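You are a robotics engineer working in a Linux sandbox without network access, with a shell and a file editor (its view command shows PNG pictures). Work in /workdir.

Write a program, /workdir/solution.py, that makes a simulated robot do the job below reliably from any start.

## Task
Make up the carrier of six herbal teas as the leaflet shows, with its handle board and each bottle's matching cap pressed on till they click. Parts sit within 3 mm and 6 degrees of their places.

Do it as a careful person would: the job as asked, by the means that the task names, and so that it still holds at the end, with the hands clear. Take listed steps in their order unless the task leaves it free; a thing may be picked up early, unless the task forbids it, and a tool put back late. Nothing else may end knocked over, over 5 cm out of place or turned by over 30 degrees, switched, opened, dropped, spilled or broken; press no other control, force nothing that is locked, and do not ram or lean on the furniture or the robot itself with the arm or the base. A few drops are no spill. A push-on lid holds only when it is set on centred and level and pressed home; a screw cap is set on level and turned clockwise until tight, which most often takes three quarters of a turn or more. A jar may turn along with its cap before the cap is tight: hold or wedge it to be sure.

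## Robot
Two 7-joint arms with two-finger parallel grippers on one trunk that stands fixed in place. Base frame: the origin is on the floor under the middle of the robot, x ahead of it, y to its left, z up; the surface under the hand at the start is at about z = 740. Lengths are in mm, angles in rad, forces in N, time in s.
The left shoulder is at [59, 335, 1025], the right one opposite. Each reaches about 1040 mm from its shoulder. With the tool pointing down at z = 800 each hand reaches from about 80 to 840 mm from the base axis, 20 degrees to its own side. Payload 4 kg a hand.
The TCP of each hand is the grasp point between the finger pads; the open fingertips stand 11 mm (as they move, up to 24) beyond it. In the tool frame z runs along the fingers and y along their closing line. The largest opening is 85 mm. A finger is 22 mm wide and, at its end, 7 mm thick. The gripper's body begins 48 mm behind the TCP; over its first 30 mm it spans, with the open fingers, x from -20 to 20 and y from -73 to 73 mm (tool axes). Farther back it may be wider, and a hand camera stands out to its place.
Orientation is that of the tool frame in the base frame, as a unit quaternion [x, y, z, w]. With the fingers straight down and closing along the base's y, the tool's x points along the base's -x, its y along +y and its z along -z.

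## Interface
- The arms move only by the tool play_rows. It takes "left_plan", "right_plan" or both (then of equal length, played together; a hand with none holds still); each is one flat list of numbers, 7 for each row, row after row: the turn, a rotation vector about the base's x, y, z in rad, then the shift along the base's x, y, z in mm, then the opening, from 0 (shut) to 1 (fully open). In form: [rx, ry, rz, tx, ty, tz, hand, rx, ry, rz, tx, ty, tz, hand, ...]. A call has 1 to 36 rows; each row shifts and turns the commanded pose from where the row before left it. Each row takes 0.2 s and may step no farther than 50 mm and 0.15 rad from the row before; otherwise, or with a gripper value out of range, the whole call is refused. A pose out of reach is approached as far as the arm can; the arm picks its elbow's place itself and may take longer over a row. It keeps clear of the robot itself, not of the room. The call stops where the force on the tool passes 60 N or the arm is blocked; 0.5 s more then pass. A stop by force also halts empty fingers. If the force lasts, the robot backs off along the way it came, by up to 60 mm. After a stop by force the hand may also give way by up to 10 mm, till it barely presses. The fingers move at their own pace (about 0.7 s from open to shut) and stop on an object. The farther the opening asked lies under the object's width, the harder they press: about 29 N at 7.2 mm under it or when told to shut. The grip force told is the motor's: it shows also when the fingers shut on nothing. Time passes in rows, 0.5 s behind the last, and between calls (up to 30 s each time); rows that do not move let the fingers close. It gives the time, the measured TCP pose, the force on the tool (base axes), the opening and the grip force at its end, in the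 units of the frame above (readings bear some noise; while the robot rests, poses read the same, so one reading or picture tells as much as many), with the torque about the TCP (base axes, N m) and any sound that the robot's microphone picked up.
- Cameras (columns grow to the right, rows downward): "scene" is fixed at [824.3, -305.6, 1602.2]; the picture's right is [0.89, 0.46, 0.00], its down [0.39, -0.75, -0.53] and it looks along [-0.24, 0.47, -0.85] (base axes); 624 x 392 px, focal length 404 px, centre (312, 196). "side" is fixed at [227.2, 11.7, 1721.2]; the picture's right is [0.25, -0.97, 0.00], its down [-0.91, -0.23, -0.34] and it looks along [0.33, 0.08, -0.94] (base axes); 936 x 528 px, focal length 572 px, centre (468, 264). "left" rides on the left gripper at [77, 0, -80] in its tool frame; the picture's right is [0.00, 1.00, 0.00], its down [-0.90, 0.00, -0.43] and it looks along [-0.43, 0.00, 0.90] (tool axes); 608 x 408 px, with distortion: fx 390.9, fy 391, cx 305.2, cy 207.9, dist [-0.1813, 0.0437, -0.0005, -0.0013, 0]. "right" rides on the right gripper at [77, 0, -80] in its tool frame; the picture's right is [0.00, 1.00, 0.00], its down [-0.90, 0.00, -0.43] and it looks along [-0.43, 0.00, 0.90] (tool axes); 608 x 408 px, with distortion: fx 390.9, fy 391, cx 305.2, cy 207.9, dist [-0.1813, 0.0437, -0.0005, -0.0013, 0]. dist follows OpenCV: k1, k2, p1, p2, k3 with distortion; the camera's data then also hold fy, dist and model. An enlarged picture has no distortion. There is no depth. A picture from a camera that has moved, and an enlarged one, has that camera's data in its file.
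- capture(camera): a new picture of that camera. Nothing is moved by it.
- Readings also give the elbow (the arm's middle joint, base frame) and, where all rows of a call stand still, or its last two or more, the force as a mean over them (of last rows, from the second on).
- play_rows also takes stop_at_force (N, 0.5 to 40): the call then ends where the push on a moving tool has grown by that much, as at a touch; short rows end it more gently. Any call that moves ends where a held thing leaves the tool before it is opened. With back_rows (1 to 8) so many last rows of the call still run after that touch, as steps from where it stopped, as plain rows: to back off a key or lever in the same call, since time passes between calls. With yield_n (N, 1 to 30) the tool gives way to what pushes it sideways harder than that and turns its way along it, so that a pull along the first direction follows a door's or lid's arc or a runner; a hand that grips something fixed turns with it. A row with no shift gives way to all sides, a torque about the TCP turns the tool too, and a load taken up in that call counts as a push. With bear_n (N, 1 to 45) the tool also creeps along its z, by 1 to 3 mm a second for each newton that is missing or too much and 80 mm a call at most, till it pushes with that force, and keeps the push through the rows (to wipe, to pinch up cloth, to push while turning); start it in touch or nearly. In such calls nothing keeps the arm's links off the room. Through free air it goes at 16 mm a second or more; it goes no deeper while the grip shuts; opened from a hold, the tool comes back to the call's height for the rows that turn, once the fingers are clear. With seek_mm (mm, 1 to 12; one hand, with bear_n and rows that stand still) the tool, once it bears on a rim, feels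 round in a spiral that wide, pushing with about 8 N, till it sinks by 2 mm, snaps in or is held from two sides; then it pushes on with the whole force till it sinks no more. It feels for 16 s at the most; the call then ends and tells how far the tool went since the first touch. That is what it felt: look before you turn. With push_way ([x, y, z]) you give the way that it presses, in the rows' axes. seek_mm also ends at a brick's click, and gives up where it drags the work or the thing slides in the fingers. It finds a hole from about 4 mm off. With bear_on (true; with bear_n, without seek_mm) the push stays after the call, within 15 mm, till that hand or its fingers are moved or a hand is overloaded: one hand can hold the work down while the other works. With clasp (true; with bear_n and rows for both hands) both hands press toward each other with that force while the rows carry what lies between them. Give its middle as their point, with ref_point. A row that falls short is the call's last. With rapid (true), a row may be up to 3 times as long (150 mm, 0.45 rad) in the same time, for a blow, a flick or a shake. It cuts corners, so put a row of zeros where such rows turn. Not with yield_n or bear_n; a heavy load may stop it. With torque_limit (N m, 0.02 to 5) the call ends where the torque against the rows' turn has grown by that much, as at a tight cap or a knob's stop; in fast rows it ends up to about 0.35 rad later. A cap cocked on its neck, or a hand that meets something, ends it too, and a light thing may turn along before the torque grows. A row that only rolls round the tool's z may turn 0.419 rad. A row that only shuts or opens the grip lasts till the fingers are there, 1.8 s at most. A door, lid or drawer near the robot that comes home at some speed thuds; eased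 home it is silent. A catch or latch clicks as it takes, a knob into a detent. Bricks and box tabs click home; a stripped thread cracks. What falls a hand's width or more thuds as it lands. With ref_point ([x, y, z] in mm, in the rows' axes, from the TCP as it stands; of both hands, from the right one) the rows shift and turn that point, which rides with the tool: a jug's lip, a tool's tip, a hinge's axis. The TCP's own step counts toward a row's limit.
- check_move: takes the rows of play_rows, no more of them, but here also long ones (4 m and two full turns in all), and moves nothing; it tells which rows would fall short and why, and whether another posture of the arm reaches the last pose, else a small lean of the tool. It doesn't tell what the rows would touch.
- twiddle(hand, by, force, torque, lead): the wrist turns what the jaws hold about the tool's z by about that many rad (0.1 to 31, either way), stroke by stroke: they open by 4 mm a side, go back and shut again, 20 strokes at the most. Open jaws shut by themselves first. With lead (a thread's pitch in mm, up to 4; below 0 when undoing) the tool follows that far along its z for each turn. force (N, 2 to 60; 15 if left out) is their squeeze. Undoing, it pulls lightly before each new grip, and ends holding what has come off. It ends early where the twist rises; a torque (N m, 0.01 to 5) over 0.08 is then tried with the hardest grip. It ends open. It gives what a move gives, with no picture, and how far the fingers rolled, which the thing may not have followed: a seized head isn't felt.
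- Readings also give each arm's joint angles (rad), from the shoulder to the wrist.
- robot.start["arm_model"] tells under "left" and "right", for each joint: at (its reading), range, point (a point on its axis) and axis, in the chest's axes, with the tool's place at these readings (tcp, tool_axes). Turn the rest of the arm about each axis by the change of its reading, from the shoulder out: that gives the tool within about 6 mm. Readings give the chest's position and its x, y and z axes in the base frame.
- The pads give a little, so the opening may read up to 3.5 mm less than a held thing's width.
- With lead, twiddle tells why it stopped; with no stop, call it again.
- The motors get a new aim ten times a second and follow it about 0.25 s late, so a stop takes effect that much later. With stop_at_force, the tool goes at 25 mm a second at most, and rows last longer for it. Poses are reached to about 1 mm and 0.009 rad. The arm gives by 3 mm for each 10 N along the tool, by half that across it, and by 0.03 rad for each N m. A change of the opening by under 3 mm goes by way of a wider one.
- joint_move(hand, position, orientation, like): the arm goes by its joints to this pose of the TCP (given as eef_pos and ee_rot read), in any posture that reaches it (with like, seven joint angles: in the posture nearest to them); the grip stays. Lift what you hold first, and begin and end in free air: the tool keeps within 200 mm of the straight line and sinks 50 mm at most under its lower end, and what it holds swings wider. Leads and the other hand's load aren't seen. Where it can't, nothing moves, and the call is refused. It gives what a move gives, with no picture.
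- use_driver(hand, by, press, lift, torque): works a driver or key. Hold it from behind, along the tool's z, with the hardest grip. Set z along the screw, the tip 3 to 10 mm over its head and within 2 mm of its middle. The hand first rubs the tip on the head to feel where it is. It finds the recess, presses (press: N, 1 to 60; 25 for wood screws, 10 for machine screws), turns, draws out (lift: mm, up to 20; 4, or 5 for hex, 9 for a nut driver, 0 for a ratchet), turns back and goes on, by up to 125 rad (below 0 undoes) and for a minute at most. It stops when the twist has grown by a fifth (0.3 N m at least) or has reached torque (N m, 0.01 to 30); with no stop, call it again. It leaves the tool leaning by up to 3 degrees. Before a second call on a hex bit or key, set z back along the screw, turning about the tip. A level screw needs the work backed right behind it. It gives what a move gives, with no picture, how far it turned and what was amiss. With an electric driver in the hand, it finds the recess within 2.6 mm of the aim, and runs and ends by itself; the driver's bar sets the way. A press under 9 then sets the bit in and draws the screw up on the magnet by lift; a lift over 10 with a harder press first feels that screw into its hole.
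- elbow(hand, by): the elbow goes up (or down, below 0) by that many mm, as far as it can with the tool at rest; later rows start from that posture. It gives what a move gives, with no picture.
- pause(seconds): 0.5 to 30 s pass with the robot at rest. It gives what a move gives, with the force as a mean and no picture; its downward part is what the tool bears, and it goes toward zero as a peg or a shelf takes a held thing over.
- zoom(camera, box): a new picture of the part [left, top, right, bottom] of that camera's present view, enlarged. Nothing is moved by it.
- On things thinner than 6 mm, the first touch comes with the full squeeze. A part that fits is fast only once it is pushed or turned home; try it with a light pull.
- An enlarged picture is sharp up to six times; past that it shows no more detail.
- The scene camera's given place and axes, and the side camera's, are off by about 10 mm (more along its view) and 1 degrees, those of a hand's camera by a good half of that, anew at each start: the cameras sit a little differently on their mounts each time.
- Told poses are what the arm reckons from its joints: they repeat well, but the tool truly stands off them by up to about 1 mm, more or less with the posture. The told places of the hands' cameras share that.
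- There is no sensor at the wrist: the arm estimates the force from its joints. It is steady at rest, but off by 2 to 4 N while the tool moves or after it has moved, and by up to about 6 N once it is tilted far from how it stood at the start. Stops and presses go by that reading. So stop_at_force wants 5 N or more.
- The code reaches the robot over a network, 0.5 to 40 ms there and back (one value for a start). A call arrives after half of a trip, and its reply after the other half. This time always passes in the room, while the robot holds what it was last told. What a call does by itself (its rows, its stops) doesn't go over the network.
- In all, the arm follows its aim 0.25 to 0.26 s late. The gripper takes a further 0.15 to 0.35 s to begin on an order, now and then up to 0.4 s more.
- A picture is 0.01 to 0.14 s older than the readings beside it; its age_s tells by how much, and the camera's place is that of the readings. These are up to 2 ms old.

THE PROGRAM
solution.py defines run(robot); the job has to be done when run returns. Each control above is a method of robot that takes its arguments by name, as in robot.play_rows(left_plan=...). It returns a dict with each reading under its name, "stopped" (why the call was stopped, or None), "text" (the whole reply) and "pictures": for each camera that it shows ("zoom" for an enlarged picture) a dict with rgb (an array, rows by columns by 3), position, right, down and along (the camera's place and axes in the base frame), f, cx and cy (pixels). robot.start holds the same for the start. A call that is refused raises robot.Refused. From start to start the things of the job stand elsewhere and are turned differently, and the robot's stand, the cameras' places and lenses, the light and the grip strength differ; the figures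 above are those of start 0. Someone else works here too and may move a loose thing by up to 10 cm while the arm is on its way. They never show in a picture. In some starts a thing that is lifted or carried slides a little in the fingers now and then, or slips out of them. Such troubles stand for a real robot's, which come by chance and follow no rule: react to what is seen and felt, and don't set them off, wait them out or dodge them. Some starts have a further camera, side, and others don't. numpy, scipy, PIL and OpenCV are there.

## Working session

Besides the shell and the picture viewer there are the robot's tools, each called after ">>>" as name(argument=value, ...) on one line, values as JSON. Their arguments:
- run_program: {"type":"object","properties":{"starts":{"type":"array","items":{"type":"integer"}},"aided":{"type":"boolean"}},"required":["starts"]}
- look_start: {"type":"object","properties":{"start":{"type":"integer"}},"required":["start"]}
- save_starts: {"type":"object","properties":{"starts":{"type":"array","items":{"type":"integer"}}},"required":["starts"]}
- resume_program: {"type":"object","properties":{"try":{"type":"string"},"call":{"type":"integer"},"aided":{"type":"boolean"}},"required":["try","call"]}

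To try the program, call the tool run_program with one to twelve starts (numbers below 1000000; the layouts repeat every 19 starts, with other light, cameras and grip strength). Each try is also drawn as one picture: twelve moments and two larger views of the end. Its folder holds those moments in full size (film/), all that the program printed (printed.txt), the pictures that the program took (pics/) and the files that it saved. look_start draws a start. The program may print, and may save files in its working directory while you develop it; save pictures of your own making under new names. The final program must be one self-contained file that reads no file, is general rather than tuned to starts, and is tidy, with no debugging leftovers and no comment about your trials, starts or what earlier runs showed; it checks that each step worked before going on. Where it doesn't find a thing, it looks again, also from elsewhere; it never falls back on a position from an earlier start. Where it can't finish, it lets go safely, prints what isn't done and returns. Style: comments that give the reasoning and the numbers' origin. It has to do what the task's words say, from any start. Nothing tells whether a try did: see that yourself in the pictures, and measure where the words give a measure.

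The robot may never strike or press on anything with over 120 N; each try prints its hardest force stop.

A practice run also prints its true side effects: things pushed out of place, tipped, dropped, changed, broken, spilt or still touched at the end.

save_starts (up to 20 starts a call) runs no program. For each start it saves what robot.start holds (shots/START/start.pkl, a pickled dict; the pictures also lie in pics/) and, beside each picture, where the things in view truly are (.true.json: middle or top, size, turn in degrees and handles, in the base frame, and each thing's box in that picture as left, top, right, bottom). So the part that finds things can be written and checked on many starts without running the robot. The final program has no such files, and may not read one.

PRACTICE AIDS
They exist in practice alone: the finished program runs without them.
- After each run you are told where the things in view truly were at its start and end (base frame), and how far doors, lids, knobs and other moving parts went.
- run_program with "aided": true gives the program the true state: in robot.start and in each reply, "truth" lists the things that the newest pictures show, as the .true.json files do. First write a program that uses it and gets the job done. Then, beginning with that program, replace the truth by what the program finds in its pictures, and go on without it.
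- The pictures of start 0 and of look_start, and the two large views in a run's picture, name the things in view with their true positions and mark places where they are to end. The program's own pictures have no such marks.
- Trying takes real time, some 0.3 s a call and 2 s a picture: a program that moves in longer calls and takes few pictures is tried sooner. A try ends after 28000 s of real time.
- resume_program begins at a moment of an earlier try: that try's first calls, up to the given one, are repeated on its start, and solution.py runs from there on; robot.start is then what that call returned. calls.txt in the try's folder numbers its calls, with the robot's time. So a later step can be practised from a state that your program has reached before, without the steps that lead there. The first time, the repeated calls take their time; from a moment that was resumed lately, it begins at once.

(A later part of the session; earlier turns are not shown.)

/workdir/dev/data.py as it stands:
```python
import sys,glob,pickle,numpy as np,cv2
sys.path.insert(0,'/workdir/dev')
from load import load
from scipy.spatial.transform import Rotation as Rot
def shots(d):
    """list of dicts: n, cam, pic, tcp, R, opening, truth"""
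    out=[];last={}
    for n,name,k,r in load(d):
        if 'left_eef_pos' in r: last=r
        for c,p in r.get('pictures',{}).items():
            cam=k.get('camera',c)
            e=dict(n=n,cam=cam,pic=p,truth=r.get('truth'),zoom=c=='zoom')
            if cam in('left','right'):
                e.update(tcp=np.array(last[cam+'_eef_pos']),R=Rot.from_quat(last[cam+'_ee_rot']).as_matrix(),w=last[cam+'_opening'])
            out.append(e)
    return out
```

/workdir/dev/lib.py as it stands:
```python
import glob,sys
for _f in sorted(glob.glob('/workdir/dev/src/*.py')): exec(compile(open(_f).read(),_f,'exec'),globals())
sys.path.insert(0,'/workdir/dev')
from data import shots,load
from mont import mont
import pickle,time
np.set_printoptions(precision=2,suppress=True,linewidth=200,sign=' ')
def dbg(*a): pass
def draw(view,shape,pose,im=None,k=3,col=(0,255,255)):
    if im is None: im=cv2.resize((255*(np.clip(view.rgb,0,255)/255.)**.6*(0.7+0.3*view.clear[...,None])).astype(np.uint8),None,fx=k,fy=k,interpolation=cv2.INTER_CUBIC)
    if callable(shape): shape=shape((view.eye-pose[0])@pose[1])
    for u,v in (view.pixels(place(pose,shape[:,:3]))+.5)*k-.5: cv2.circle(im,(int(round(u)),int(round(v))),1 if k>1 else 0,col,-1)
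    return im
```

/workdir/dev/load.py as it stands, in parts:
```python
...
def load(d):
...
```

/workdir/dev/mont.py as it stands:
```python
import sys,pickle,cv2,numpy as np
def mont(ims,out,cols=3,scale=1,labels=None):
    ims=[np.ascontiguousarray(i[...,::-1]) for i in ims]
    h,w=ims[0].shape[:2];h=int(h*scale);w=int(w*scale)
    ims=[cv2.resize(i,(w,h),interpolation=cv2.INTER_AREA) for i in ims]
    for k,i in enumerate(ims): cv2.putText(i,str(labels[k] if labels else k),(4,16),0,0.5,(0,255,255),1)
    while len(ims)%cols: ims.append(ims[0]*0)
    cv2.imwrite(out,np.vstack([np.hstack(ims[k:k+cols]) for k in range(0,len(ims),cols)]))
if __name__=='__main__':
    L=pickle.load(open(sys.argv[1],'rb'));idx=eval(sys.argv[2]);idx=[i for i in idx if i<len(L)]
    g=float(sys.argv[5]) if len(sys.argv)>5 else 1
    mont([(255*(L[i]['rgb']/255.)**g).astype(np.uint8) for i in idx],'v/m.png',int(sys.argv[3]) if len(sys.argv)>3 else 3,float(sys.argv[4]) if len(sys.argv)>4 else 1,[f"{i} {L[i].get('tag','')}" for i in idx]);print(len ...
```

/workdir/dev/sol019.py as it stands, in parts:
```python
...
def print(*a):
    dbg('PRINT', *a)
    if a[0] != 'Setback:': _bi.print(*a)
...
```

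```bash
cd /workdir/dev && cat src/45_fallen.py; cat ed.py replay.py; ls
```

```text
# ---------------------------------------------------------------- parts that have fallen

def stereo(views):
    """Points and colours of all that shows an edge or a grain in the first view. The
    others were taken a few cm from it, and are laid on it for one height after another."""
    first = views[0]
    v, u = np.mgrid[:first.rgb.shape[0], :first.rgb.shape[1]].astype(np.float32)
    lens = first.lens
    matrix = np.array([[lens['f'], 0, lens['cx']], [0, lens.get('fy', lens['f']), lens['cy']], [0, 0, 1]])
    flat = cv2.undistortPointsIter(np.stack([u, v], -1).reshape(-1, 1, 2), matrix, np.array(lens['dist'], float),
                                   None, None, (cv2.TERM_CRITERIA_COUNT, 20, 0))
    rays = np.concatenate([flat.reshape(*u.shape, 2), np.ones_like(u)[..., None]], -1) @ first.axes.T
    rays = (rays / np.maximum(-rays[..., 2:], 0.05)).astype(np.float32)
    # Gleams and the hand's shadow move with the camera, so only fine detail is compared.
    detail = [view.rgb - cv2.GaussianBlur(view.rgb, (0, 0), 2.5) for view in views]
    drops = 1 / np.linspace(1 / (first.eye[2] - TABLE + 15), 1 / (first.eye[2] - TABLE - 185), 90)
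    costs = np.zeros((len(drops), *u.shape), np.float32)
    for k, drop in enumerate(drops):
        each = []
        for view, image in zip(views[1:], detail[1:]):
            coarse = view.pixels(first.eye + drop * rays[2::4, 2::4] - 0.5 * drop * (rays[2::4, 2::4] - rays[1::4, 1::4]))
            uv = cv2.resize(coarse.astype(np.float32), u.shape[::-1])
            unlike = cv2.transform(cv2.absdiff(view.read(image, uv), detail[0]), np.ones((1, 3), np.float32))
            each.append(cv2.blur(np.where(view.sees(uv), np.minimum(unlike, 30), 30), (5, 5)))
        # Of two opposite views, one may have the point hidden.
        costs[k] = np.minimum(each[0], each[2]) + np.minimum(each[1], each[3])
    best = np.clip(costs.argmin(0), 1, len(drops) - 2)
    a, b, c = (np.take_along_axis(costs, (best + k)[None], 0)[0] for k in (-1, 0, 1))
    rival = np.where(np.abs(np.arange(len(drops))[:, None, None] - best) > 4, costs, np.inf).min(0)
    good = (rival > 1.35 * b + 1.0) & (b <= np.minimum(a, c)) & (first.clear > 0)
    good &= cv2.blur(good.astype(np.float32), (5, 5)) > 0.5
    # An edge lends its height to the pixels beside it: only its crest is kept.
    good &= cv2.Canny(first.rgb.astype(np.uint8), 8, 16, L2gradient=True) > 0
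    step = best + 0.5 * (a - c) / np.maximum(a - 2 * b + c, 1e-3)
    points = first.eye + rays * np.interp(step, np.arange(len(drops)), drops)[..., None]
    points = points[good]
    return points[cKDTree(points).query(points, 5)[0][:, -1] < 4]


# The rest of each board's half outline, with the wood on its left, and the round parts'
# profiles (radius, z) with the corners at which a ring shows.
LOWER_EDGES = {
    'divider': [[(0, 0), (56.5, 0)], [(3.25, 33), (0, 33)]],
    'handle': [[(0, 0), (24.5, 0), (26.75, 5), (26.75, 33), (33.25, 33), (33.25, 5), (35.5, 0), (86.5, 0)],
               [(0, 151), (27.5, 151), (36.3, 147.3), (40, 138.5), (36.3, 129.7), (27.5, 126), (0, 126)]]}
PROFILE = {
    'bottle': ([(0, 0), (23.5, 0), (25.3, 4), (25.3, 21), (25.3, 76), (25.3, 84), (23, 93), (18.5, 101.5),
                (15.7, 105), (15.7, 113), (15.5, 124), (13, 124), (13, 123)], (1, 3, 4, 7, 10, 11)),
    'cap': ([(17, 1), (17, 0), (19, 0), (19, 14.5), (0, 14.5)], (1, 2, 3))}


def flipped(thing):
    return join(thing.pose, (HEIGHT[thing.kind] * UP, np.diag([1.0, -1, -1])))


def outline(kind):
    half = np.vstack([path(*[(x, 0, z) for x, z in line]) for line in [OUTLINE[kind]] + LOWER_EDGES[kind]])
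    return np.vstack([half, half * [-1, 1, 1, 1, 1, -1]])


def silhouette(kind, eye):
    """The edges that a part shows to an eye anywhere in its frame."""
    if kind in OUTLINE:
        rows = outline(kind)
        narrow = ((eye - rows[:, :3]) * np.cross(rows[:, 3:], (0, -1, 0))).sum(1) > 0
        rows[:, 1] = np.where(narrow, -2.5, 2.5) * np.sign(eye[1])
        return rows
    corners, rings = PROFILE[kind]
    corners, rows = np.array([(r, 0, z) for r, z in corners], float), []
    far, toward = np.hypot(*eye[:2]) + 1e-6, np.arctan2(eye[1], eye[0])
    for r, _, z, dr, _, dz in path(*corners):
        grazing = (r + dr * (eye[2] - z) / dz) / far if dz > 0.5 else 2
        for a in toward + np.array([1, -1]) * np.arccos(grazing) if abs(grazing) < 0.9 else ():
            rows.append([r * np.cos(a), r * np.sin(a), z, dr * np.cos(a), dr * np.sin(a), dz])
    for k in rings:
        circle = ring(corners[k, 0], corners[k, 2])
        out, up = circle[:, :2] @ eye[:2] / corners[k, 0] - corners[k, 0], eye[2] - corners[k, 2]
        facing = [dz * out - dr * up > 0.1 * np.hypot(dr, dz) * np.linalg.norm(eye)
                  for dr, _, dz in np.diff(corners[k - 1:k + 2], axis=0)]
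        rows += list(circle[facing[0] | facing[1]])
    return np.array(rows)


def features(kind):
    """Where on a part the stereo finds points: a board's outline, a cap's rims, all over a bottle."""
    if kind in OUTLINE:
        return outline(kind)[:, :3]
    if kind == 'cap':
        return np.vstack([ring(r, z)[:, :3] for r, z in ((19, 14.5), (19, 0), (17, 0))])
    return np.vstack([ring(r, z)[:, :3] for r, _, z, *_ in path(*[(r, 0, z) for r, z in PROFILE[kind][0][1:]], step=2)])


def triangles(points, count, size, rng):
    """Chance triples of points no farther apart than size: their sides, middles and axes."""
    a, b, c = points[rng.integers(len(points), size=(3, 12 * count))]
    sides = np.linalg.norm([b - a, c - b, a - c], axis=2).T
    normal = np.cross(b - a, c - a)
    keep = np.nonzero((sides.max(1) < size) & (np.linalg.norm(normal, axis=1) > 0.02 * size ** 2))[0][:count]
    x, z = ((v / np.linalg.norm(v, axis=1, keepdims=True)) for v in ((b - a)[keep], normal[keep]))
    return sides[keep], (a + b + c)[keep] / 3, np.stack([x, np.cross(z, x), z], -1)


def guesses(kind, cloud, count=10):
    """Poses in which a part passes through most points of a cloud. Triangles of the cloud are
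    laid on like triangles of the part; the best of these are drawn onto their nearest points."""
    rng, model = np.random.default_rng(0), features(kind)
    cloud = cloud[np.unique(np.round(cloud / 3), axis=0, return_index=True)[1]]
    size = np.ptp(model, axis=0).max()
    if len(cloud) < 20:
        return []
    there, here = triangles(cloud, 20000, size, rng), triangles(model, 200000, size, rng)
    if not len(there[0]):
        return []
    like = cKDTree(here[0]).query(there[0], 4)[1].ravel()
    axes = np.repeat(there[2], 4, 0) @ here[2][like].transpose(0, 2, 1)
    places = np.repeat(there[1], 4, 0) - np.einsum('kij,kj->ki', axes, here[1][like])
    lowest = places[:, 2] + (axes[:, 2] @ model[::len(model) // 40].T).min(1)
    places, axes = places[lowest > TABLE - 8], axes[lowest > TABLE - 8]
    # A table of the part's nearest point for each 2 mm cell round it.
    corner = model.min(0) - 12
    cells = np.stack(np.meshgrid(*[np.arange(a, b + 12, 2.0) for a, b in zip(corner, model.max(0))], indexing='ij'), -1)
    nearest = model[cKDTree(model).query(cells)[1]].astype(np.float32)

    def match(points, places, axes, spread):
        local = (points[None] - places[:, None]).astype(np.float32) @ axes.astype(np.float32)
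        index = np.clip(((local - corner) / 2).round().astype(int), 0, np.array(cells.shape[:3]) - 1)
        near = nearest[index[..., 0], index[..., 1], index[..., 2]]
        return near, np.exp(-0.5 * ((local - near) ** 2).sum(2) / spread ** 2)

    some = cloud[rng.permutation(len(cloud))[:250]]
    score = np.hstack([match(some, places[k:k + 2000], axes[k:k + 2000], 3.5)[1].sum(1)
                       for k in range(0, len(places) + 1, 2000)])
    best = np.argsort(-score)[:300]
    places, axes = places[best], axes[best]
    for spread in np.linspace(5, 2, 16):
        near, weight = match(cloud, places, axes, spread)
        share = weight[..., None] / (weight.sum(1)[:, None, None] + 1e-9)
        mine, theirs = (share * near).sum(1), (share * cloud).sum(1)
        u, _, v = np.linalg.svd((share * (cloud - theirs[:, None])).transpose(0, 2, 1) @ (near - mine[:, None]))
        u[..., 2] *= np.sign(np.linalg.det(u @ v))[:, None]
        axes = u @ v
        places = theirs - np.einsum('kij,kj->ki', axes, mine)
    found = []
    for k in np.argsort(-weight.sum(1)):
        if all(np.linalg.norm(places[k] - p) + 60 * np.linalg.norm(axes[k, :, 2] - a[:, 2]) > 12 for p, a in found):
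            found.append((places[k], axes[k]))
    return found[:count]


def fit_freely(views, kind, pose, slack=4.0, swing=0.08):
    middle = at(0, 0, HEIGHT[kind] / 2)

    def edges(eye):
        return silhouette(kind, eye + middle[0]) - np.r_[middle[0], 0, 0, 0]

    turns = swing, swing, swing * (kind in OUTLINE)
    pose, agree = fit(views, edges, None, join(pose, middle), (slack, slack, slack, *turns), 3.5)
    return join(pose, undo(middle)), agree


def laid_flat(board):
    """A board's pose flat on the worktop, under where its middle is."""
    normal = board.pose[1][:, 1] * np.sign(board.pose[1][2, 1])
    axes = turn(np.cross(normal, UP) / np.sinc(angle(normal, UP) / np.pi)) @ board.pose[1]
    return np.r_[board.middle()[:2], TABLE + 2.5] - axes[:, 2] * HEIGHT[board.kind] / 2, axes


def judge(views, thing, known):
    """Fits a part in any pose, less what known things in front of it hide. Gives
    how well its edges agree, or 0 if it is not of the right colour."""
    hidden = [hull for t in known if apart(t.pose, thing.pose) < 300 for hull in t.hulls(thing.middle()[2] + 6)]
    views = [view.without(hidden) for view in views]
    thing.pose, agree = fit_freely(views, thing.kind, thing.pose)
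    if thing.kind == 'cap':         # its edges fit either way up
        thing.pose, over = sorted((thing.pose, flipped(thing)), key=lambda pose: -pose[1][2, 2])
    if thing.kind == 'divider' and slot_lead(views, thing.pose) < 0:
        dbg('FLIPPED', thing.middle(), agree)
        thing.pose, agree = fit_freely(views, thing.kind, flipped(thing))
    x, _, z = thing.middle()
    if thing.kind in OUTLINE and z < TABLE + 4.5 and abs(thing.pose[1][2, 1]) > 0.985:
        thing.pose = laid_flat(thing)
    if x > 790 and z > TABLE + 28:      # a picture on the leaflet, whose foot is at x = 795 or beyond
        return 0
    tint = thing.tint(views)
    fitting = tint[thing.colour or 'wood'] > 0.6
    if thing.kind == 'cap' and hollow(views, thing.pose):
        thing.pose = over
    elif thing.kind == 'cap':
        fitting &= not slotted(views, thing.pose, thing.colour)
    elif thing.kind == 'bottle':    # in a cell of the carrier, the first known thing, its label is hidden
        fitting = tea(tint) == thing.colour and (tint[thing.colour] > 0.12 or known[0].gaps(thing.pose[0]) < 4)
    points = place(thing.pose, features(thing.kind))
    free = points[:, 2].min() > TABLE - 8 and all((t.gaps(points) < -1.5).mean() < 0.1 for t in known)
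    new = all(t.kind != thing.kind or np.linalg.norm(t.middle() - thing.middle()) > 8 for t in known)
    return agree * fitting * free * new


def find_fallen(views, cloud, kind, colour, known, poses=()):
    """The best pose for a part among the points that no known thing accounts for.
    Past x = 820 stands the leaflet, and no hand reaches anything there."""
    points = cloud[(cloud[:, 2] > TABLE + 2) & (cloud[:, 0] < 820)]
    points = points[np.min([t.gaps(points) for t in known], 0) > 2.5]
    if kind != 'bottle':
        votes = np.zeros(len(points))
        for view in views:
            painted = colour_map(view.rgb.reshape(-1, 3))[colour or 'wood'].reshape(view.clear.shape)
            uv = view.pixels(points[None])
            beside = view.read(cv2.dilate(painted.astype(np.float32), np.ones((7, 7))), uv) > 0.5
            votes += (view.sees(uv) * np.where(beside, 1, -2))[0]
        points = points[votes > 0]
    poses = list(poses) + guesses(kind, points)
    if kind in OUTLINE and len(points):
        # A board that stands shows little but its top edge.
        top = board_edges(kind, 999 * UP)
        high = points[np.abs(points[:, 2] - TABLE - HEIGHT[kind] - 5) < 12]
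        for middle in high[:: 1 + len(high) // 3]:
            poses += [pose for _, pose in search(views, top[top[:, 2] == HEIGHT[kind]], WOOD, middle[2] - HEIGHT[kind],
                                                 middle, 60, np.arange(-90, 90, 3.0), 1)]
    if kind == 'bottle':
        poses += [pose for _, pose in search(views, MOUTH, BLUE, TABLE + FLOOR, known[0].pose[0], 100, count=6)]
    if kind == 'cap':
        poses += [pose for _, pose in search(views, CAP_TOP, TINT[colour], TABLE, views[0].eye, 170, count=4)]
    things = [Thing(kind, pose, colour) for pose in poses]
    return max([(judge(views, thing, known), thing) for thing in things] + [(0, None)], key=lambda found: found[0])
H='/workdir/dev/src/30_hand.py';B='/workdir/dev/src/50_bench.py';R='/workdir/dev/src/60_rescue.py';J='/workdir/dev/src/70_job.py';T='/workdir/dev/src/40_things.py';F='/workdir/dev/src/45_fallen.py';V='/workdir/dev/src/20_vision.py';P='/workdir/dev/src/00_head.py'
def sub(f,a,b):
    s=open(f).read(); assert s.count(a)==1,(f,s.count(a),a); open(f,'w').write(s.replace(a,b))
def between(f,a,b,new):
    s=open(f).read();i=s.index(a);j=s.index(b,i) if b else len(s);open(f,'w').write(s[:i]+new+s[j:])
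"""replays a recorded run through the current source; stops (raises Stop) when call `until` is asked for"""
from lib import *
class Stop(BaseException): pass
class Replay:
    class Refused(Exception): pass
    def __init__(s,d,until):
        s.L=load(d);s.start=s.L[0][3];s.n=0;s.until=until
    def __getattr__(s,name):
        def call(**k):
            s.n+=1
            if s.n>=s.until or s.n>=len(s.L): raise Stop()
            n,nm,kk,r=s.L[s.n]
            if nm!=name: print('DIVERGED at',n,nm,name);raise Stop()
            if 'refused' in r: raise s.Refused(r['refused'])
            return r
        return call
def replay(d,until,extra=None):
    import lib
    if extra: exec(open('/workdir/dev/%s.py'%extra).read(),lib.__dict__)
    r=Replay(d,until);job=lib.Job(r)
    try: job.work()
    except Stop: pass
    job.robot=job.left.robot=job.right.robot=None
    return job,r
aided1.py
bias.py
boards.py
build.py
cal_off.py
cal_off2.py
cal_true.pkl
calls.py
collect1.py
data.py
dig.py
drop.py
e1.py
e2.py
e3.py
e4.py
ed.py
events.py
ft.py
lib.py
load.py
mont.py
mp.py
off.py
pics.py
recorder.py
rect.py
replay.py
res.py
rings.py
slips.py
slot.py
sol019.py
src
src_010
swing.py
t_b.py
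t_b2.py
t_det.py
t_dim.py
t_fall.py
t_h.py
t_h2.py
t_h3.py
t_hol.py
t_plan.py
t_rev.py
t_spot.py
tr.py
x_base.py
```

```bash
cd /workdir/dev && cat calls.py; cat res.py | head -60; python calls.py 019_start78 306 330 q 2>&1 | cut -c1-260
```

```text
from lib import *
L=load(sys.argv[1]);a,b=int(sys.argv[2]),int(sys.argv[3])
for n,name,k,r in L:
    if not a<=n<=b: continue
    if 'refused' in r: print(n,name,'REFUSED',r['refused'][:200]);continue
    side=[s for s in('left','right') if s+'_plan' in k or k.get('hand')==s]
    if not side: print(n,name,k.get('camera',''));continue
    s=side[0];R=Rot.from_quat(r[s+'_ee_rot']).as_matrix()
    ex=[l for l in r['text'].splitlines() if l.startswith('heard')]
    print(n,s[0],len(k.get(s+'_plan',[]))//7,'t%.0f'%r['time'],np.round(r[s+'_eef_pos']).astype(int),'yaw%.0f tilt%.0f'%((heading(-R[:,1])+90)%360-180,np.degrees(np.arccos(-R[2,2]))),'w%.1f'%r[s+'_opening'],'F',np.round(r[s+'_force']).astype(int),'elb',np.round(r[s+'_elbow']).astype(int),'q',np.round(r[s+'_joint angles'],1) if len(sys.argv)>4 else '',(r['stopped'] or '')[:70],*ex)
import sys,re
prev=""
for d in [a for a in sys.argv[1:] if a[0]!="-"]:
    print('==',d)
    for l in open(d+'/log.txt'):
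        w=l.split()
        if len(w)<2 or not l.startswith('['): continue
        k=w[1]
        if k=='survey': l=w[0]+' missing '+l.split('missing')[1]
        if k=="seek" and w[-1]=="0.00" or k in("survey","close_on","felt","review","TODO") and "-v" not in sys.argv or "slipped" in l and "DROP" in prev: continue
        prev=l
        if k.isupper() or k in('seek','close_on','felt','review','set_down','stood','pressed') or k=='survey' and '[]' not in l or 'SLIDE' in l or k=='lowered' and not -3.5<float(w[2])<4 or k in('spot','settle','mouth','placed','carrier','final') and float(w[-1])<0.6:
            print(' ',re.sub(r'\[ ','[',re.sub(r'\s+',' ',re.sub(r'(\.\d)\d(?=[ \]].*\])',r'\1',l))).split(' stopped in')[0][:130])
Traceback (most recent call last):
  File "/workdir/dev/calls.py", line 2, in <module>
    L=load(sys.argv[1]);a,b=int(sys.argv[2]),int(sys.argv[3])
  File "/workdir/dev/load.py", line 3, in load
    out=[];f=open(d+'/rec.pkl','rb')
             ~~~~^^^^^^^^^^^^^^^^^^^
FileNotFoundError: [Errno 2] No such file or directory: '019_start78/rec.pkl'
```

```bash
cd /workdir/dev && python calls.py 019_start75 84 96 q 2>&1 | cut -c1-260; echo; python calls.py 019_start76 146 158 q | cut -c1-260; echo; python calls.py 019_start76 366 392 q | cut -c1-260
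```

```text
Traceback (most recent call last):
  File "/workdir/dev/calls.py", line 2, in <module>
    L=load(sys.argv[1]);a,b=int(sys.argv[2]),int(sys.argv[3])
  File "/workdir/dev/load.py", line 3, in load
    out=[];f=open(d+'/rec.pkl','rb')
             ~~~~^^^^^^^^^^^^^^^^^^^
FileNotFoundError: [Errno 2] No such file or directory: '019_start75/rec.pkl'

Traceback (most recent call last):
  File "/workdir/dev/calls.py", line 2, in <module>
    L=load(sys.argv[1]);a,b=int(sys.argv[2]),int(sys.argv[3])
  File "/workdir/dev/load.py", line 3, in load
    out=[];f=open(d+'/rec.pkl','rb')
             ~~~~^^^^^^^^^^^^^^^^^^^
FileNotFoundError: [Errno 2] No such file or directory: '019_start76/rec.pkl'
Traceback (most recent call last):
  File "/workdir/dev/calls.py", line 2, in <module>
    L=load(sys.argv[1]);a,b=int(sys.argv[2]),int(sys.argv[3])
  File "/workdir/dev/load.py", line 3, in load
    out=[];f=open(d+'/rec.pkl','rb')
             ~~~~^^^^^^^^^^^^^^^^^^^
FileNotFoundError: [Errno 2] No such file or directory: '019_start76/rec.pkl'
```

```bash
cd /workdir/dev && python calls.py ../runs/019_start78 308 324 q 2>&1 | cut -c1-230; echo; python calls.py ../runs/019_start75 87 94 q 2>&1 | cut -c1-230; echo; python calls.py ../runs/019_start76 149 155 q | cut -c1-230; echo; python calls.py ../runs/019_start76 366 380 q | cut -c1-230
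```

```text
308 r 20 t590 [ 428  -80 1010] yaw-2 tilt45 w18.4 F [-2 -3  0] elb [ 194 -343 1423] q [-0.1  0.3 -0.2  1.9 -0.9  1.1  0.4] 
309 r 1 t591 [ 428  -80 1010] yaw-2 tilt45 w18.4 F [-2 -3  0] elb [ 194 -343 1423] q [-0.1  0.3 -0.2  1.9 -0.9  1.1  0.4] 
310 r 2 t592 [ 428  -81 1010] yaw-3 tilt45 w5.1 F [-2 -5  0] elb [ 194 -343 1423] q [-0.1  0.3 -0.2  1.9 -0.9  1.   0.4] 
311 l 2 t594 [ 495  -56 1002] yaw49 tilt45 w21.7 F [ 1 -1  1] elb [  260   266  1389] q [ 0.3  0.5 -0.   1.6 -0.9  1.  -0.5] 
312 l 2 t595 [ 495  -56 1002] yaw49 tilt45 w32.9 F [ 1 -1  1] elb [  260   266  1389] q [ 0.3  0.5 -0.   1.6 -0.9  1.  -0.5] 
313 l 11 t598 [  499    21  1081] yaw49 tilt45 w32.9 F [ 1 -1  1] elb [  221   302  1413] q [ 0.2  0.4  0.   1.5 -0.9  1.2 -0.5] 
314 l 10 t600 [  339   350  1089] yaw0 tilt0 w32.9 F [ 2  0  0] elb [   28   337  1444] q [ 0.1 -0.1  0.1  1.8  0.   1.4  0.1] 
315 r 24 t610 [  392   135  1093] yaw-54 tilt36 w4.8 F [-2  0  1] elb [ 148  -33 1310] q [ 1.3  0.8  0.2  0.6  0.5  1.9 -2. ] 
316 r 12 t612 [ 392  135  979] yaw-59 tilt37 w4.8 F [-1  2  1] elb [ 166   -1 1264] q [ 1.3  1.   0.2  0.7  0.4  1.8 -2.2] 
317 l 2 t614 [  339   350  1089] yaw0 tilt0 w47.7 F [ 1  0  0] elb [   29   337  1444] q [ 0.1 -0.1  0.1  1.8  0.   1.4  0.1] 
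318 l 2 t615 [  339   350  1119] yaw0 tilt0 w47.7 F [ 0  0 -1] elb [   25   338  1444] q [ 0.1 -0.1  0.1  1.7  0.   1.5  0.1] 
319 l 2 t616 [  339   350  1098] yaw0 tilt0 w47.7 F [ 1  0  0] elb [   28   337  1444] q [ 0.1 -0.1  0.1  1.8  0.   1.5  0.1] 
320 r 6 t619 [ 392  136  979] yaw-59 tilt37 w4.8 F [ 0  2  1] elb [  166     1  1262] q [ 1.3  1.   0.2  0.7  0.4  1.8 -2.2] 
321 l 1 t620 [  339   350  1099] yaw0 tilt0 w47.7 F [ 1 -1  0] elb [   28   337  1444] q [ 0.1 -0.1  0.1  1.8  0.   1.5  0.1] 
322 l 2 t621 [  339   350  1099] yaw0 tilt0 w62.9 F [ 1 -1  0] elb [   28   337  1444] q [ 0.1 -0.1  0.1  1.8  0.   1.5  0.1] 
323 l 2 t622 [  340   350  1123] yaw0 tilt0 w62.9 F [ 0  0 -1] elb [   26   337  1444] q [ 0.1 -0.1  0.1  1.7  0.   1.5  0.1] 
324 l 2 t623 [  340   350  1109] yaw0 tilt0 w62.9 F [ 0  1  0] elb [   27   337  1444] q [ 0.1 -0.1  0.1  1.7  0.   1.5  0.1] 

87 l 2 t135 [736 -63 900] yaw-1 tilt25 w14.8 F [ 1  0 -1] elb [  353   117  1238] q [ 0.6  1.   0.1  0.7  0.2  1.  -0.7] 
88 l 2 t136 [724 -63 928] yaw-1 tilt25 w14.8 F [ 2  0  0] elb [  342   120  1257] q [ 0.7  1.   0.1  0.7  0.2  1.1 -0.7] 
89 l 17 t141 [  342   350  1090] yaw-0 tilt0 w14.8 F [ 1 -4 -1] elb [   30   339  1444] q [ 0.1 -0.1  0.2  1.8  0.   1.4  0.1] 
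90 r 36 t152 [ 602 -187  955] yaw-151 tilt24 w5.2 F [ 1 -2  0] elb [ 422 -239 1220] q [ 0.3  1.1  0.1  0.4 -0.1  2.1 -2.8] 
91 r 21 t153 [ 602 -187  955] yaw-151 tilt24 w5.2 F [ 1 -2 -1] elb [ 422 -239 1219] q [ 0.3  1.1  0.1  0.4 -0.1  2.1 -2.8] 
92 r 36 t164 [ 583 -190  952] yaw3 tilt31 w5.2 F [ 1 -1 -1] elb [ 220 -372 1412] q [-0.2  0.4 -0.6  1.9  0.4  0.4 -0.6] 
93 r 9 t166 [ 580 -190  951] yaw45 tilt40 w5.2 F [ 1 -2 -1] elb [ 245 -513 1356] q [-0.7  0.7 -1.1  2.   0.6  0.3  0.1] 
94 r 0 t170 [ 580 -190  950] yaw45 tilt39 w5.2 F [ 0  0 -1] elb [ 221 -369 1411] q [-0.2  0.4 -0.3  2.  -1.   0.4  1.6] 

149 r 1 t267 [ 651 -340  826] yaw-1 tilt16 w29.2 F [ 1  0 -1] elb [ 383 -271 1288] q [ 0.2  0.9  0.1  1.2  0.2  1.1 -0.2] 
150 r 2 t268 [ 650 -340  825] yaw-1 tilt17 w19.0 F [ 1  0  0] elb [ 383 -271 1288] q [ 0.2  0.9  0.1  1.2  0.2  1.1 -0.2] 
151 r 9 t271 [ 650 -340  851] yaw-1 tilt17 w19.0 F [ 0  0 -2] elb [ 374 -273 1299] q [ 0.2  0.9  0.1  1.2  0.2  1.1 -0.2] 
152 r 36 t276 [ 613 -280 1038] yaw-36 tilt17 w19.0 F [-1  1 -1] elb [ 394 -291 1278] q [ 0.1  0.9  0.1  0.5  0.   2.  -0.7] 
153 r 11 t277 [ 610 -276 1041] yaw-38 tilt17 w19.0 F [ 0  0  0] elb [ 393 -300 1280] q [ 0.1  0.9 -0.   0.5  0.1  2.1 -0.8] 
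154 l 2 t278 [  340   350  1090] yaw0 tilt0 w85.3 F [ 0 -1  0] elb [   30   345  1444] q [ 0.3 -0.1  0.3  1.8  0.   1.4  0. ] 
155 l 2 t279 [  340   350  1120] yaw0 tiltnan w85.3 F [ 0 -2 -2] elb [   26   346  1444] q [ 0.3 -0.1  0.3  1.7  0.   1.5  0. ] 

366 r 2 t717 [ 449 -100  991] yaw-111 tilt61 w5.1 F [-4  1  0] elb [ 248 -355 1400] q [-0.1  0.5  0.   2.1 -1.3  1.2 -1.2] 
367 l 2 t718 [ 469  -41 1022] yaw174 tilt61 w68.7 F [ 1  0  0] elb [   85   197  1423] q [ 1.4  0.3  0.5  2.2  2.3  0.5 -0.2] 
368 l 2 t719 [ 469  -41 1022] yaw174 tilt61 w79.9 F [ 2  1  0] elb [   85   197  1423] q [ 1.4  0.3  0.5  2.2  2.3  0.5 -0.2] 
369 l 11 t722 [ 381   -2 1076] yaw174 tilt61 w79.9 F [ 2 -1 -1] elb [   64   319  1445] q [ 1.8  0.   0.5  2.3  1.7  0.7  0.3] 
370 l 24 t727 [  344   315  1087] yaw-13 tilt9 w79.9 F [ 0 -1 -1] elb [   55   437  1432] q [ 1.4 -0.3  1.   1.9  0.4  1.4 -0.3] stopped in row 23 (left hand): the arm was blocked (upper arm on somet
371 l 2 t728 [  344   315  1087] yaw-13 tilt8 w84.7 F [ 2  0  0] elb [   55   437  1432] q [ 1.4 -0.3  1.   1.9  0.4  1.4 -0.3] 
372 l 2 t729 [  342   310  1116] yaw-13 tilt9 w84.7 F [ 1  1 -1] elb [   53   438  1432] q [ 1.4 -0.3  0.9  1.8  0.4  1.5 -0.3] 
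373 l 4 t730 [  342   326  1098] yaw-6 tilt6 w84.7 F [ 1  0  0] elb [   53   437  1432] q [ 1.4 -0.3  1.   1.8  0.3  1.5 -0.3] stopped in row 4 (left hand): the arm was blocked (upper arm on someth
374 r 36 t740 [ 574 -135 1023] yaw22 tilt18 w4.8 F [-1  0  1] elb [ 213 -289 1415] q [ 0.3  0.4 -0.2  1.5  0.2  1.  -0.1] 
375 r 23 t745 [ 664 -159 1027] yaw135 tilt0 w4.8 F [-1  1  0] elb [ 381 -293 1295] q [ 0.1  0.9 -0.5  0.6  0.4  1.7  1.9] 
376 r 0 t746 [ 664 -159 1027] yaw135 tilt0 w4.8 F [-2  1 -1] elb [ 374 -278 1300] q [ 0.2  0.9 -0.3  0.6  0.2  1.7  2. ] 
377 r 12 t750 [ 664 -158  837] yaw135 tilt0 w4.8 F [ 1  1 -1] elb [ 402 -286 1266] q [ 0.1  1.  -0.3  1.   0.3  1.2  1.9] 
378 r 21 t754 [ 664 -158  811] yaw135 tilt0 w4.8 F [ 0  1  1] elb [ 409 -285 1256] q [ 0.1  1.  -0.3  1.1  0.3  1.1  1.9] stopped in row 18 (right hand): the force on the tool changed by as mu
379 r 1 t755 [ 663 -157  811] yaw135 tilt0 w4.8 F [-1  2  1] elb [ 409 -285 1256] q [ 0.1  1.  -0.3  1.1  0.3  1.1  1.9] 
380 r 2 t757 [ 663 -157  810] yaw135 tilt0 w8.2 F [ 0  1  0] elb [ 409 -285 1256] q [ 0.1  1.  -0.3  1.1  0.3  1.1  1.9] /workdir/dev/calls.py:10: RuntimeWarning: invalid value encountered in arccos
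  print(n,s[0],len(k.get(s+'_plan',[]))//7,'t%.0f'%r['time'],np.round(r[s+'_eef_pos']).astype(int),'yaw%.0f tilt%.0f'%((heading(-R[:,1])+90)%360-180,np.degrees(np.arccos(-R[2,2]))),'w%.1f'%r[s+'_opening'],'F',np.round(r[s+'_force']).astype(int),'elb',np.round(r[s+'_elbow']).astype(int),'q',np.round(r[s+'_joint angles'],1) if len(sys.argv)>4 else '',(r['stopped'] or '')[:70],*ex)
```

```bash
cd /workdir; grep -rn "check_move" dev/*.py | head; cat dev/build.py dev/boards.py dev/drop.py dev/recorder.py
```

```text
import glob,sys,re
src=''.join(open(f).read() for f in sorted(glob.glob('/workdir/dev/src/*.py')))
if 'final' in sys.argv:
    src=''.join(l for l in src.splitlines(True) if not l.strip().startswith('dbg('))
else:
    for a in sys.argv[1:]: src+=open('/workdir/dev/%s.py'%a).read()
    src+=open('/workdir/dev/recorder.py').read()
compile(src,'solution.py','exec')
open('/workdir/solution.py','w').write(src);print(len(src.splitlines()),'lines')
_CHOICES = [(0,), (1,), (2,)]
_step = Job.step
class _End(BaseException): pass
def _step2(self, kind, colour, seat):
    if kind == 'bottle': raise _End()
    _step(self, kind, colour, seat)
Job.step = _step2
_run0 = run
def run(robot):
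    try: _run0(robot)
    except _End: print('boards in')


# ---- development only: lets some things fall on their way
_play, _take, _init = Hand.play, Job.take, Job.__init__
_D = {'armed': {}, 'todo': [], 'rng': None}


def _init2(self, robot):
    _init(self, robot)
    _D['rng'] = rng = np.random.default_rng(int(abs(robot.start['pictures']['scene']['position'][0]) * 1000))
    _D['todo'] = [int(rng.choice(c)) for c in _CHOICES]
    dbg('TODO', _D['todo'])


def _take2(self, hand, kind, colour, goal):
    _take(self, hand, kind, colour, goal)
    n = 2 if kind == 'handle' else len(self.placed)
    _D['armed'].pop(hand.side, None)
    if n in _D['todo']:
        _D['todo'].remove(n)
        _D['armed'][hand.side] = hand.aim[0][2] + _D['rng'].uniform(*{'divider': (25, 85), 'handle': (20, 85)}.get(kind, (40, 150)))


def _play2(self, steps, **options):
    z = _D['armed'].get(self.side)
    high = np.nonzero(self.aim[0][2] + np.cumsum([s[2] for _, s in steps]) > (z or 0))[0]
    if not (z and self.load and len(high)) or options:
        return _play(self, steps, **options)
    del _D['armed'][self.side]
    k = int(high[0]) + 1
    steps = steps[:k + 3] + [(np.zeros(3), np.zeros(3))] * 4
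    w = (self.width + 4) / WIDE
    plan = [float(v) for i, (t, s) in enumerate(steps) for v in (*t, *s, w if k - 2 <= i < len(steps) - 2 else 0)]
    self.read(self.robot.play_rows(**{self.side + '_plan': plan}))
    dbg('DROP', self.load, k, len(steps), self.pose[0])
    self.aim, self.moves, load, self.load = self.pose, 1, self.load, None
    raise Setback(f'the {load} has slipped out', self.pose[0])


Hand.play, Job.take, Job.__init__ = _play2, _take2, _init2
_CHOICES = [range(3, 9), range(3, 9), range(9, 15), range(9, 15)]


# ---- development only: records every call
import cv2 as _cv, pickle as _pk, builtins as _bi, traceback as _tb
_LOG = open('log.txt', 'w')
class _Rec:
    def __init__(s, robot):
        s._r = robot; s.Refused = robot.Refused; s.start = robot.start; s.f = open('rec.pkl', 'wb'); s.n = 0; s._dump('start', {}, robot.start)
    def _dump(s, name, k, r):
        q = dict(r)
        if 'pictures' in q: q['pictures'] = {c: {a: (b if a != 'rgb' else _cv.imencode('.png', b)[1].tobytes()) for a, b in p.items()} for c, p in r['pictures'].items()}
        _pk.dump((s.n, name, k, q), s.f); s.f.flush()
    def __getattr__(s, name):
        def call(**k):
            s.n += 1
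            try: r = getattr(s._r, name)(**k)
            except s.Refused as e:
                s._dump(name, k, {'refused': str(e)}); raise
            s._dump(name, k, r); return r
        return call
_run = run
_REC = None
def dbg(*a): _bi.print(f'[{_REC.n if _REC else 0}]', *a, file=_LOG, flush=True)
def print(*a):
    dbg('PRINT', *a)
    if a[0] != 'Setback:': _bi.print(*a)
def run(robot):
    global _REC
    np.set_printoptions(precision=2, suppress=True, linewidth=200)
    _REC = _Rec(robot)
    try: _run(_REC)
    except Exception:
        dbg(_tb.format_exc()); raise
```

```bash
cd /workdir/dev && grep -n "" ../runs/019_start78/log.txt | sed -n '/\[31[0-9]\]/p' | cut -c1-220 | head -20; python - <<'E'
from lib import *
L=load('../runs/019_start78')
for n,name,k,r in L:
    if n in (316,320): print(r['text'][:1500]); print('---')
L=load('../runs/019_start75')
for n,name,k,r in L:
    if n in (90,91): print(r['text'][:600]); print('---')
E
```

```text
114:[314] set_down handle [420.  85. 740.] -59.99999999999999
115:[316] PRINT Setback: the arm fell short
116:[319] PRINT Setback: the arm fell short
117:[319] set_down handle [420.  85. 740.] -59.99999999999999
time: 612.4
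left_eef_pos: [339.1, 349.6, 1089.2]
left_ee_rot: [1.0, 0.0, -0.001, 0.0]
left_force: [0.5, 0.3, -0.3]
left_ft_torque: [0.03, 0.05, 0.02]
left_opening: 32.9
left_grasp_force: 0.1
left_joint angles: [0.059, -0.077, 0.122, 1.792, 0.01, 1.426, 0.061]
left_elbow: [29.2, 337.0, 1443.8]
right_eef_pos: [391.9, 135.3, 979.1]
right_ee_rot: [0.825, -0.47, 0.283, 0.136]
right_force: [-1.0, 2.1, 1.1]
right_ft_torque: [-0.01, 0.05, -0.05]
right_opening: 4.8
right_grasp_force: 31.3
right_joint angles: [1.278, 0.962, 0.19, 0.733, 0.393, 1.787, -2.155]
right_elbow: [166.1, -1.1, 1264.1]
right hand out of reach, approached as far as the arm can: row 7 (row 7: the arm would meet the other arm; short by 15.0 mm and 0.017 rad)
right joints allow a turn about the tool's z of: [0.349, -0.349]
chest position: [0.1, -0.0, 1024.8]
chest axes: [[1.0, 0.0, 0.0], [0.0, 1.0, 0.0], [0.0, 0.0, 1.0]]
---
time: 619.2
left_eef_pos: [339.4, 349.6, 1098.7]
left_ee_rot: [1.0, 0.0, -0.001, 0.0]
left_force: [0.7, -0.7, 0.2]
left_ft_torque: [0.12, 0.11, 0.04]
left_opening: 47.7
left_grasp_force: 0.1
left_joint angles: [0.058, -0.079, 0.12, 1.765, 0.01, 1.457, 0.061]
left_elbow: [28.0, 337.0, 1444.1]
right_eef_pos: [391.9, 135.5, 979.3]
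right_ee_rot: [0.824, -0.469, 0.285, 0.139]
right_force: [-0.5, 1.5, 0.6]
right_ft_torque: [-0.13, 0.04, -0.09]
right_opening: 4.8
right_grasp_force: 31.8
right_joint angles: [1.278, 0.969, 0.19, 0.721, 0.394, 1.799, -2.15]
right_elbow: [165.9, 0.9, 1262.0]
right hand out of reach, approached as far as the arm can: row 1 (row 1: the arm would meet the other arm; short by 15.0 mm and 0.0 rad)
right joints allow a turn about the tool's z of: [0.0, -0.524]
chest position: [0.1, -0.0, 1024.8]
chest axes: [[1.0, 0.0, 0.0], [0.0, 1.0, 0.0], [0.0, 0.0, 1.0]]
---
time: 152.3
left_eef_pos: [342.4, 349.5, 1089.6]
left_ee_rot: [1.0, -0.001, 0.003, -0.003]
left_force: [1.5, -4.1, -1.0]
left_ft_torque: [0.41, 0.29, 0.14]
left_opening: 14.8
left_grasp_force: 0.0
left_joint angles: [0.108, -0.077, 0.161, 1.792, 0.017, 1.421, 0.051]
left_elbow: [29.9, 339.1, 1444.2]
right_eef_pos: [601.9, -186.7, 955.4]
right_ee_rot: [-0.258, 0.943, 0.018, -0.209]
right_force: [1.2, -1.6, -0.4]
right_ft_torque: [0.04, 0.16, -0.09]
right_opening: 5.2
right_grasp_force: 36.4
right_joint angles: [0.262, 1.087, 0.103, 0.424, -0.11, 2.053, -2.833]
right_elbow: [422.1, -238.9, 1220.
---
time: 153.0
left_eef_pos: [342.4, 349.6, 1089.6]
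left_ee_rot: [1.0, -0.001, 0.003, -0.003]
left_force: [1.2, -4.0, -0.9]
left_ft_torque: [0.41, 0.26, 0.14]
left_opening: 14.8
left_grasp_force: 0.0
left_joint angles: [0.108, -0.077, 0.161, 1.792, 0.017, 1.421, 0.051]
left_elbow: [29.9, 339.1, 1444.2]
right_eef_pos: [601.9, -186.7, 955.1]
right_ee_rot: [-0.258, 0.943, 0.018, -0.209]
right_force: [1.1, -1.6, -1.1]
right_ft_torque: [0.05, 0.22, -0.09]
right_opening: 5.2
right_grasp_force: 36.5
right_joint angles: [0.262, 1.089, 0.103, 0.424, -0.11, 2.053, -2.833]
right_elbow: [422.2, -239.2, 1219.
---
```

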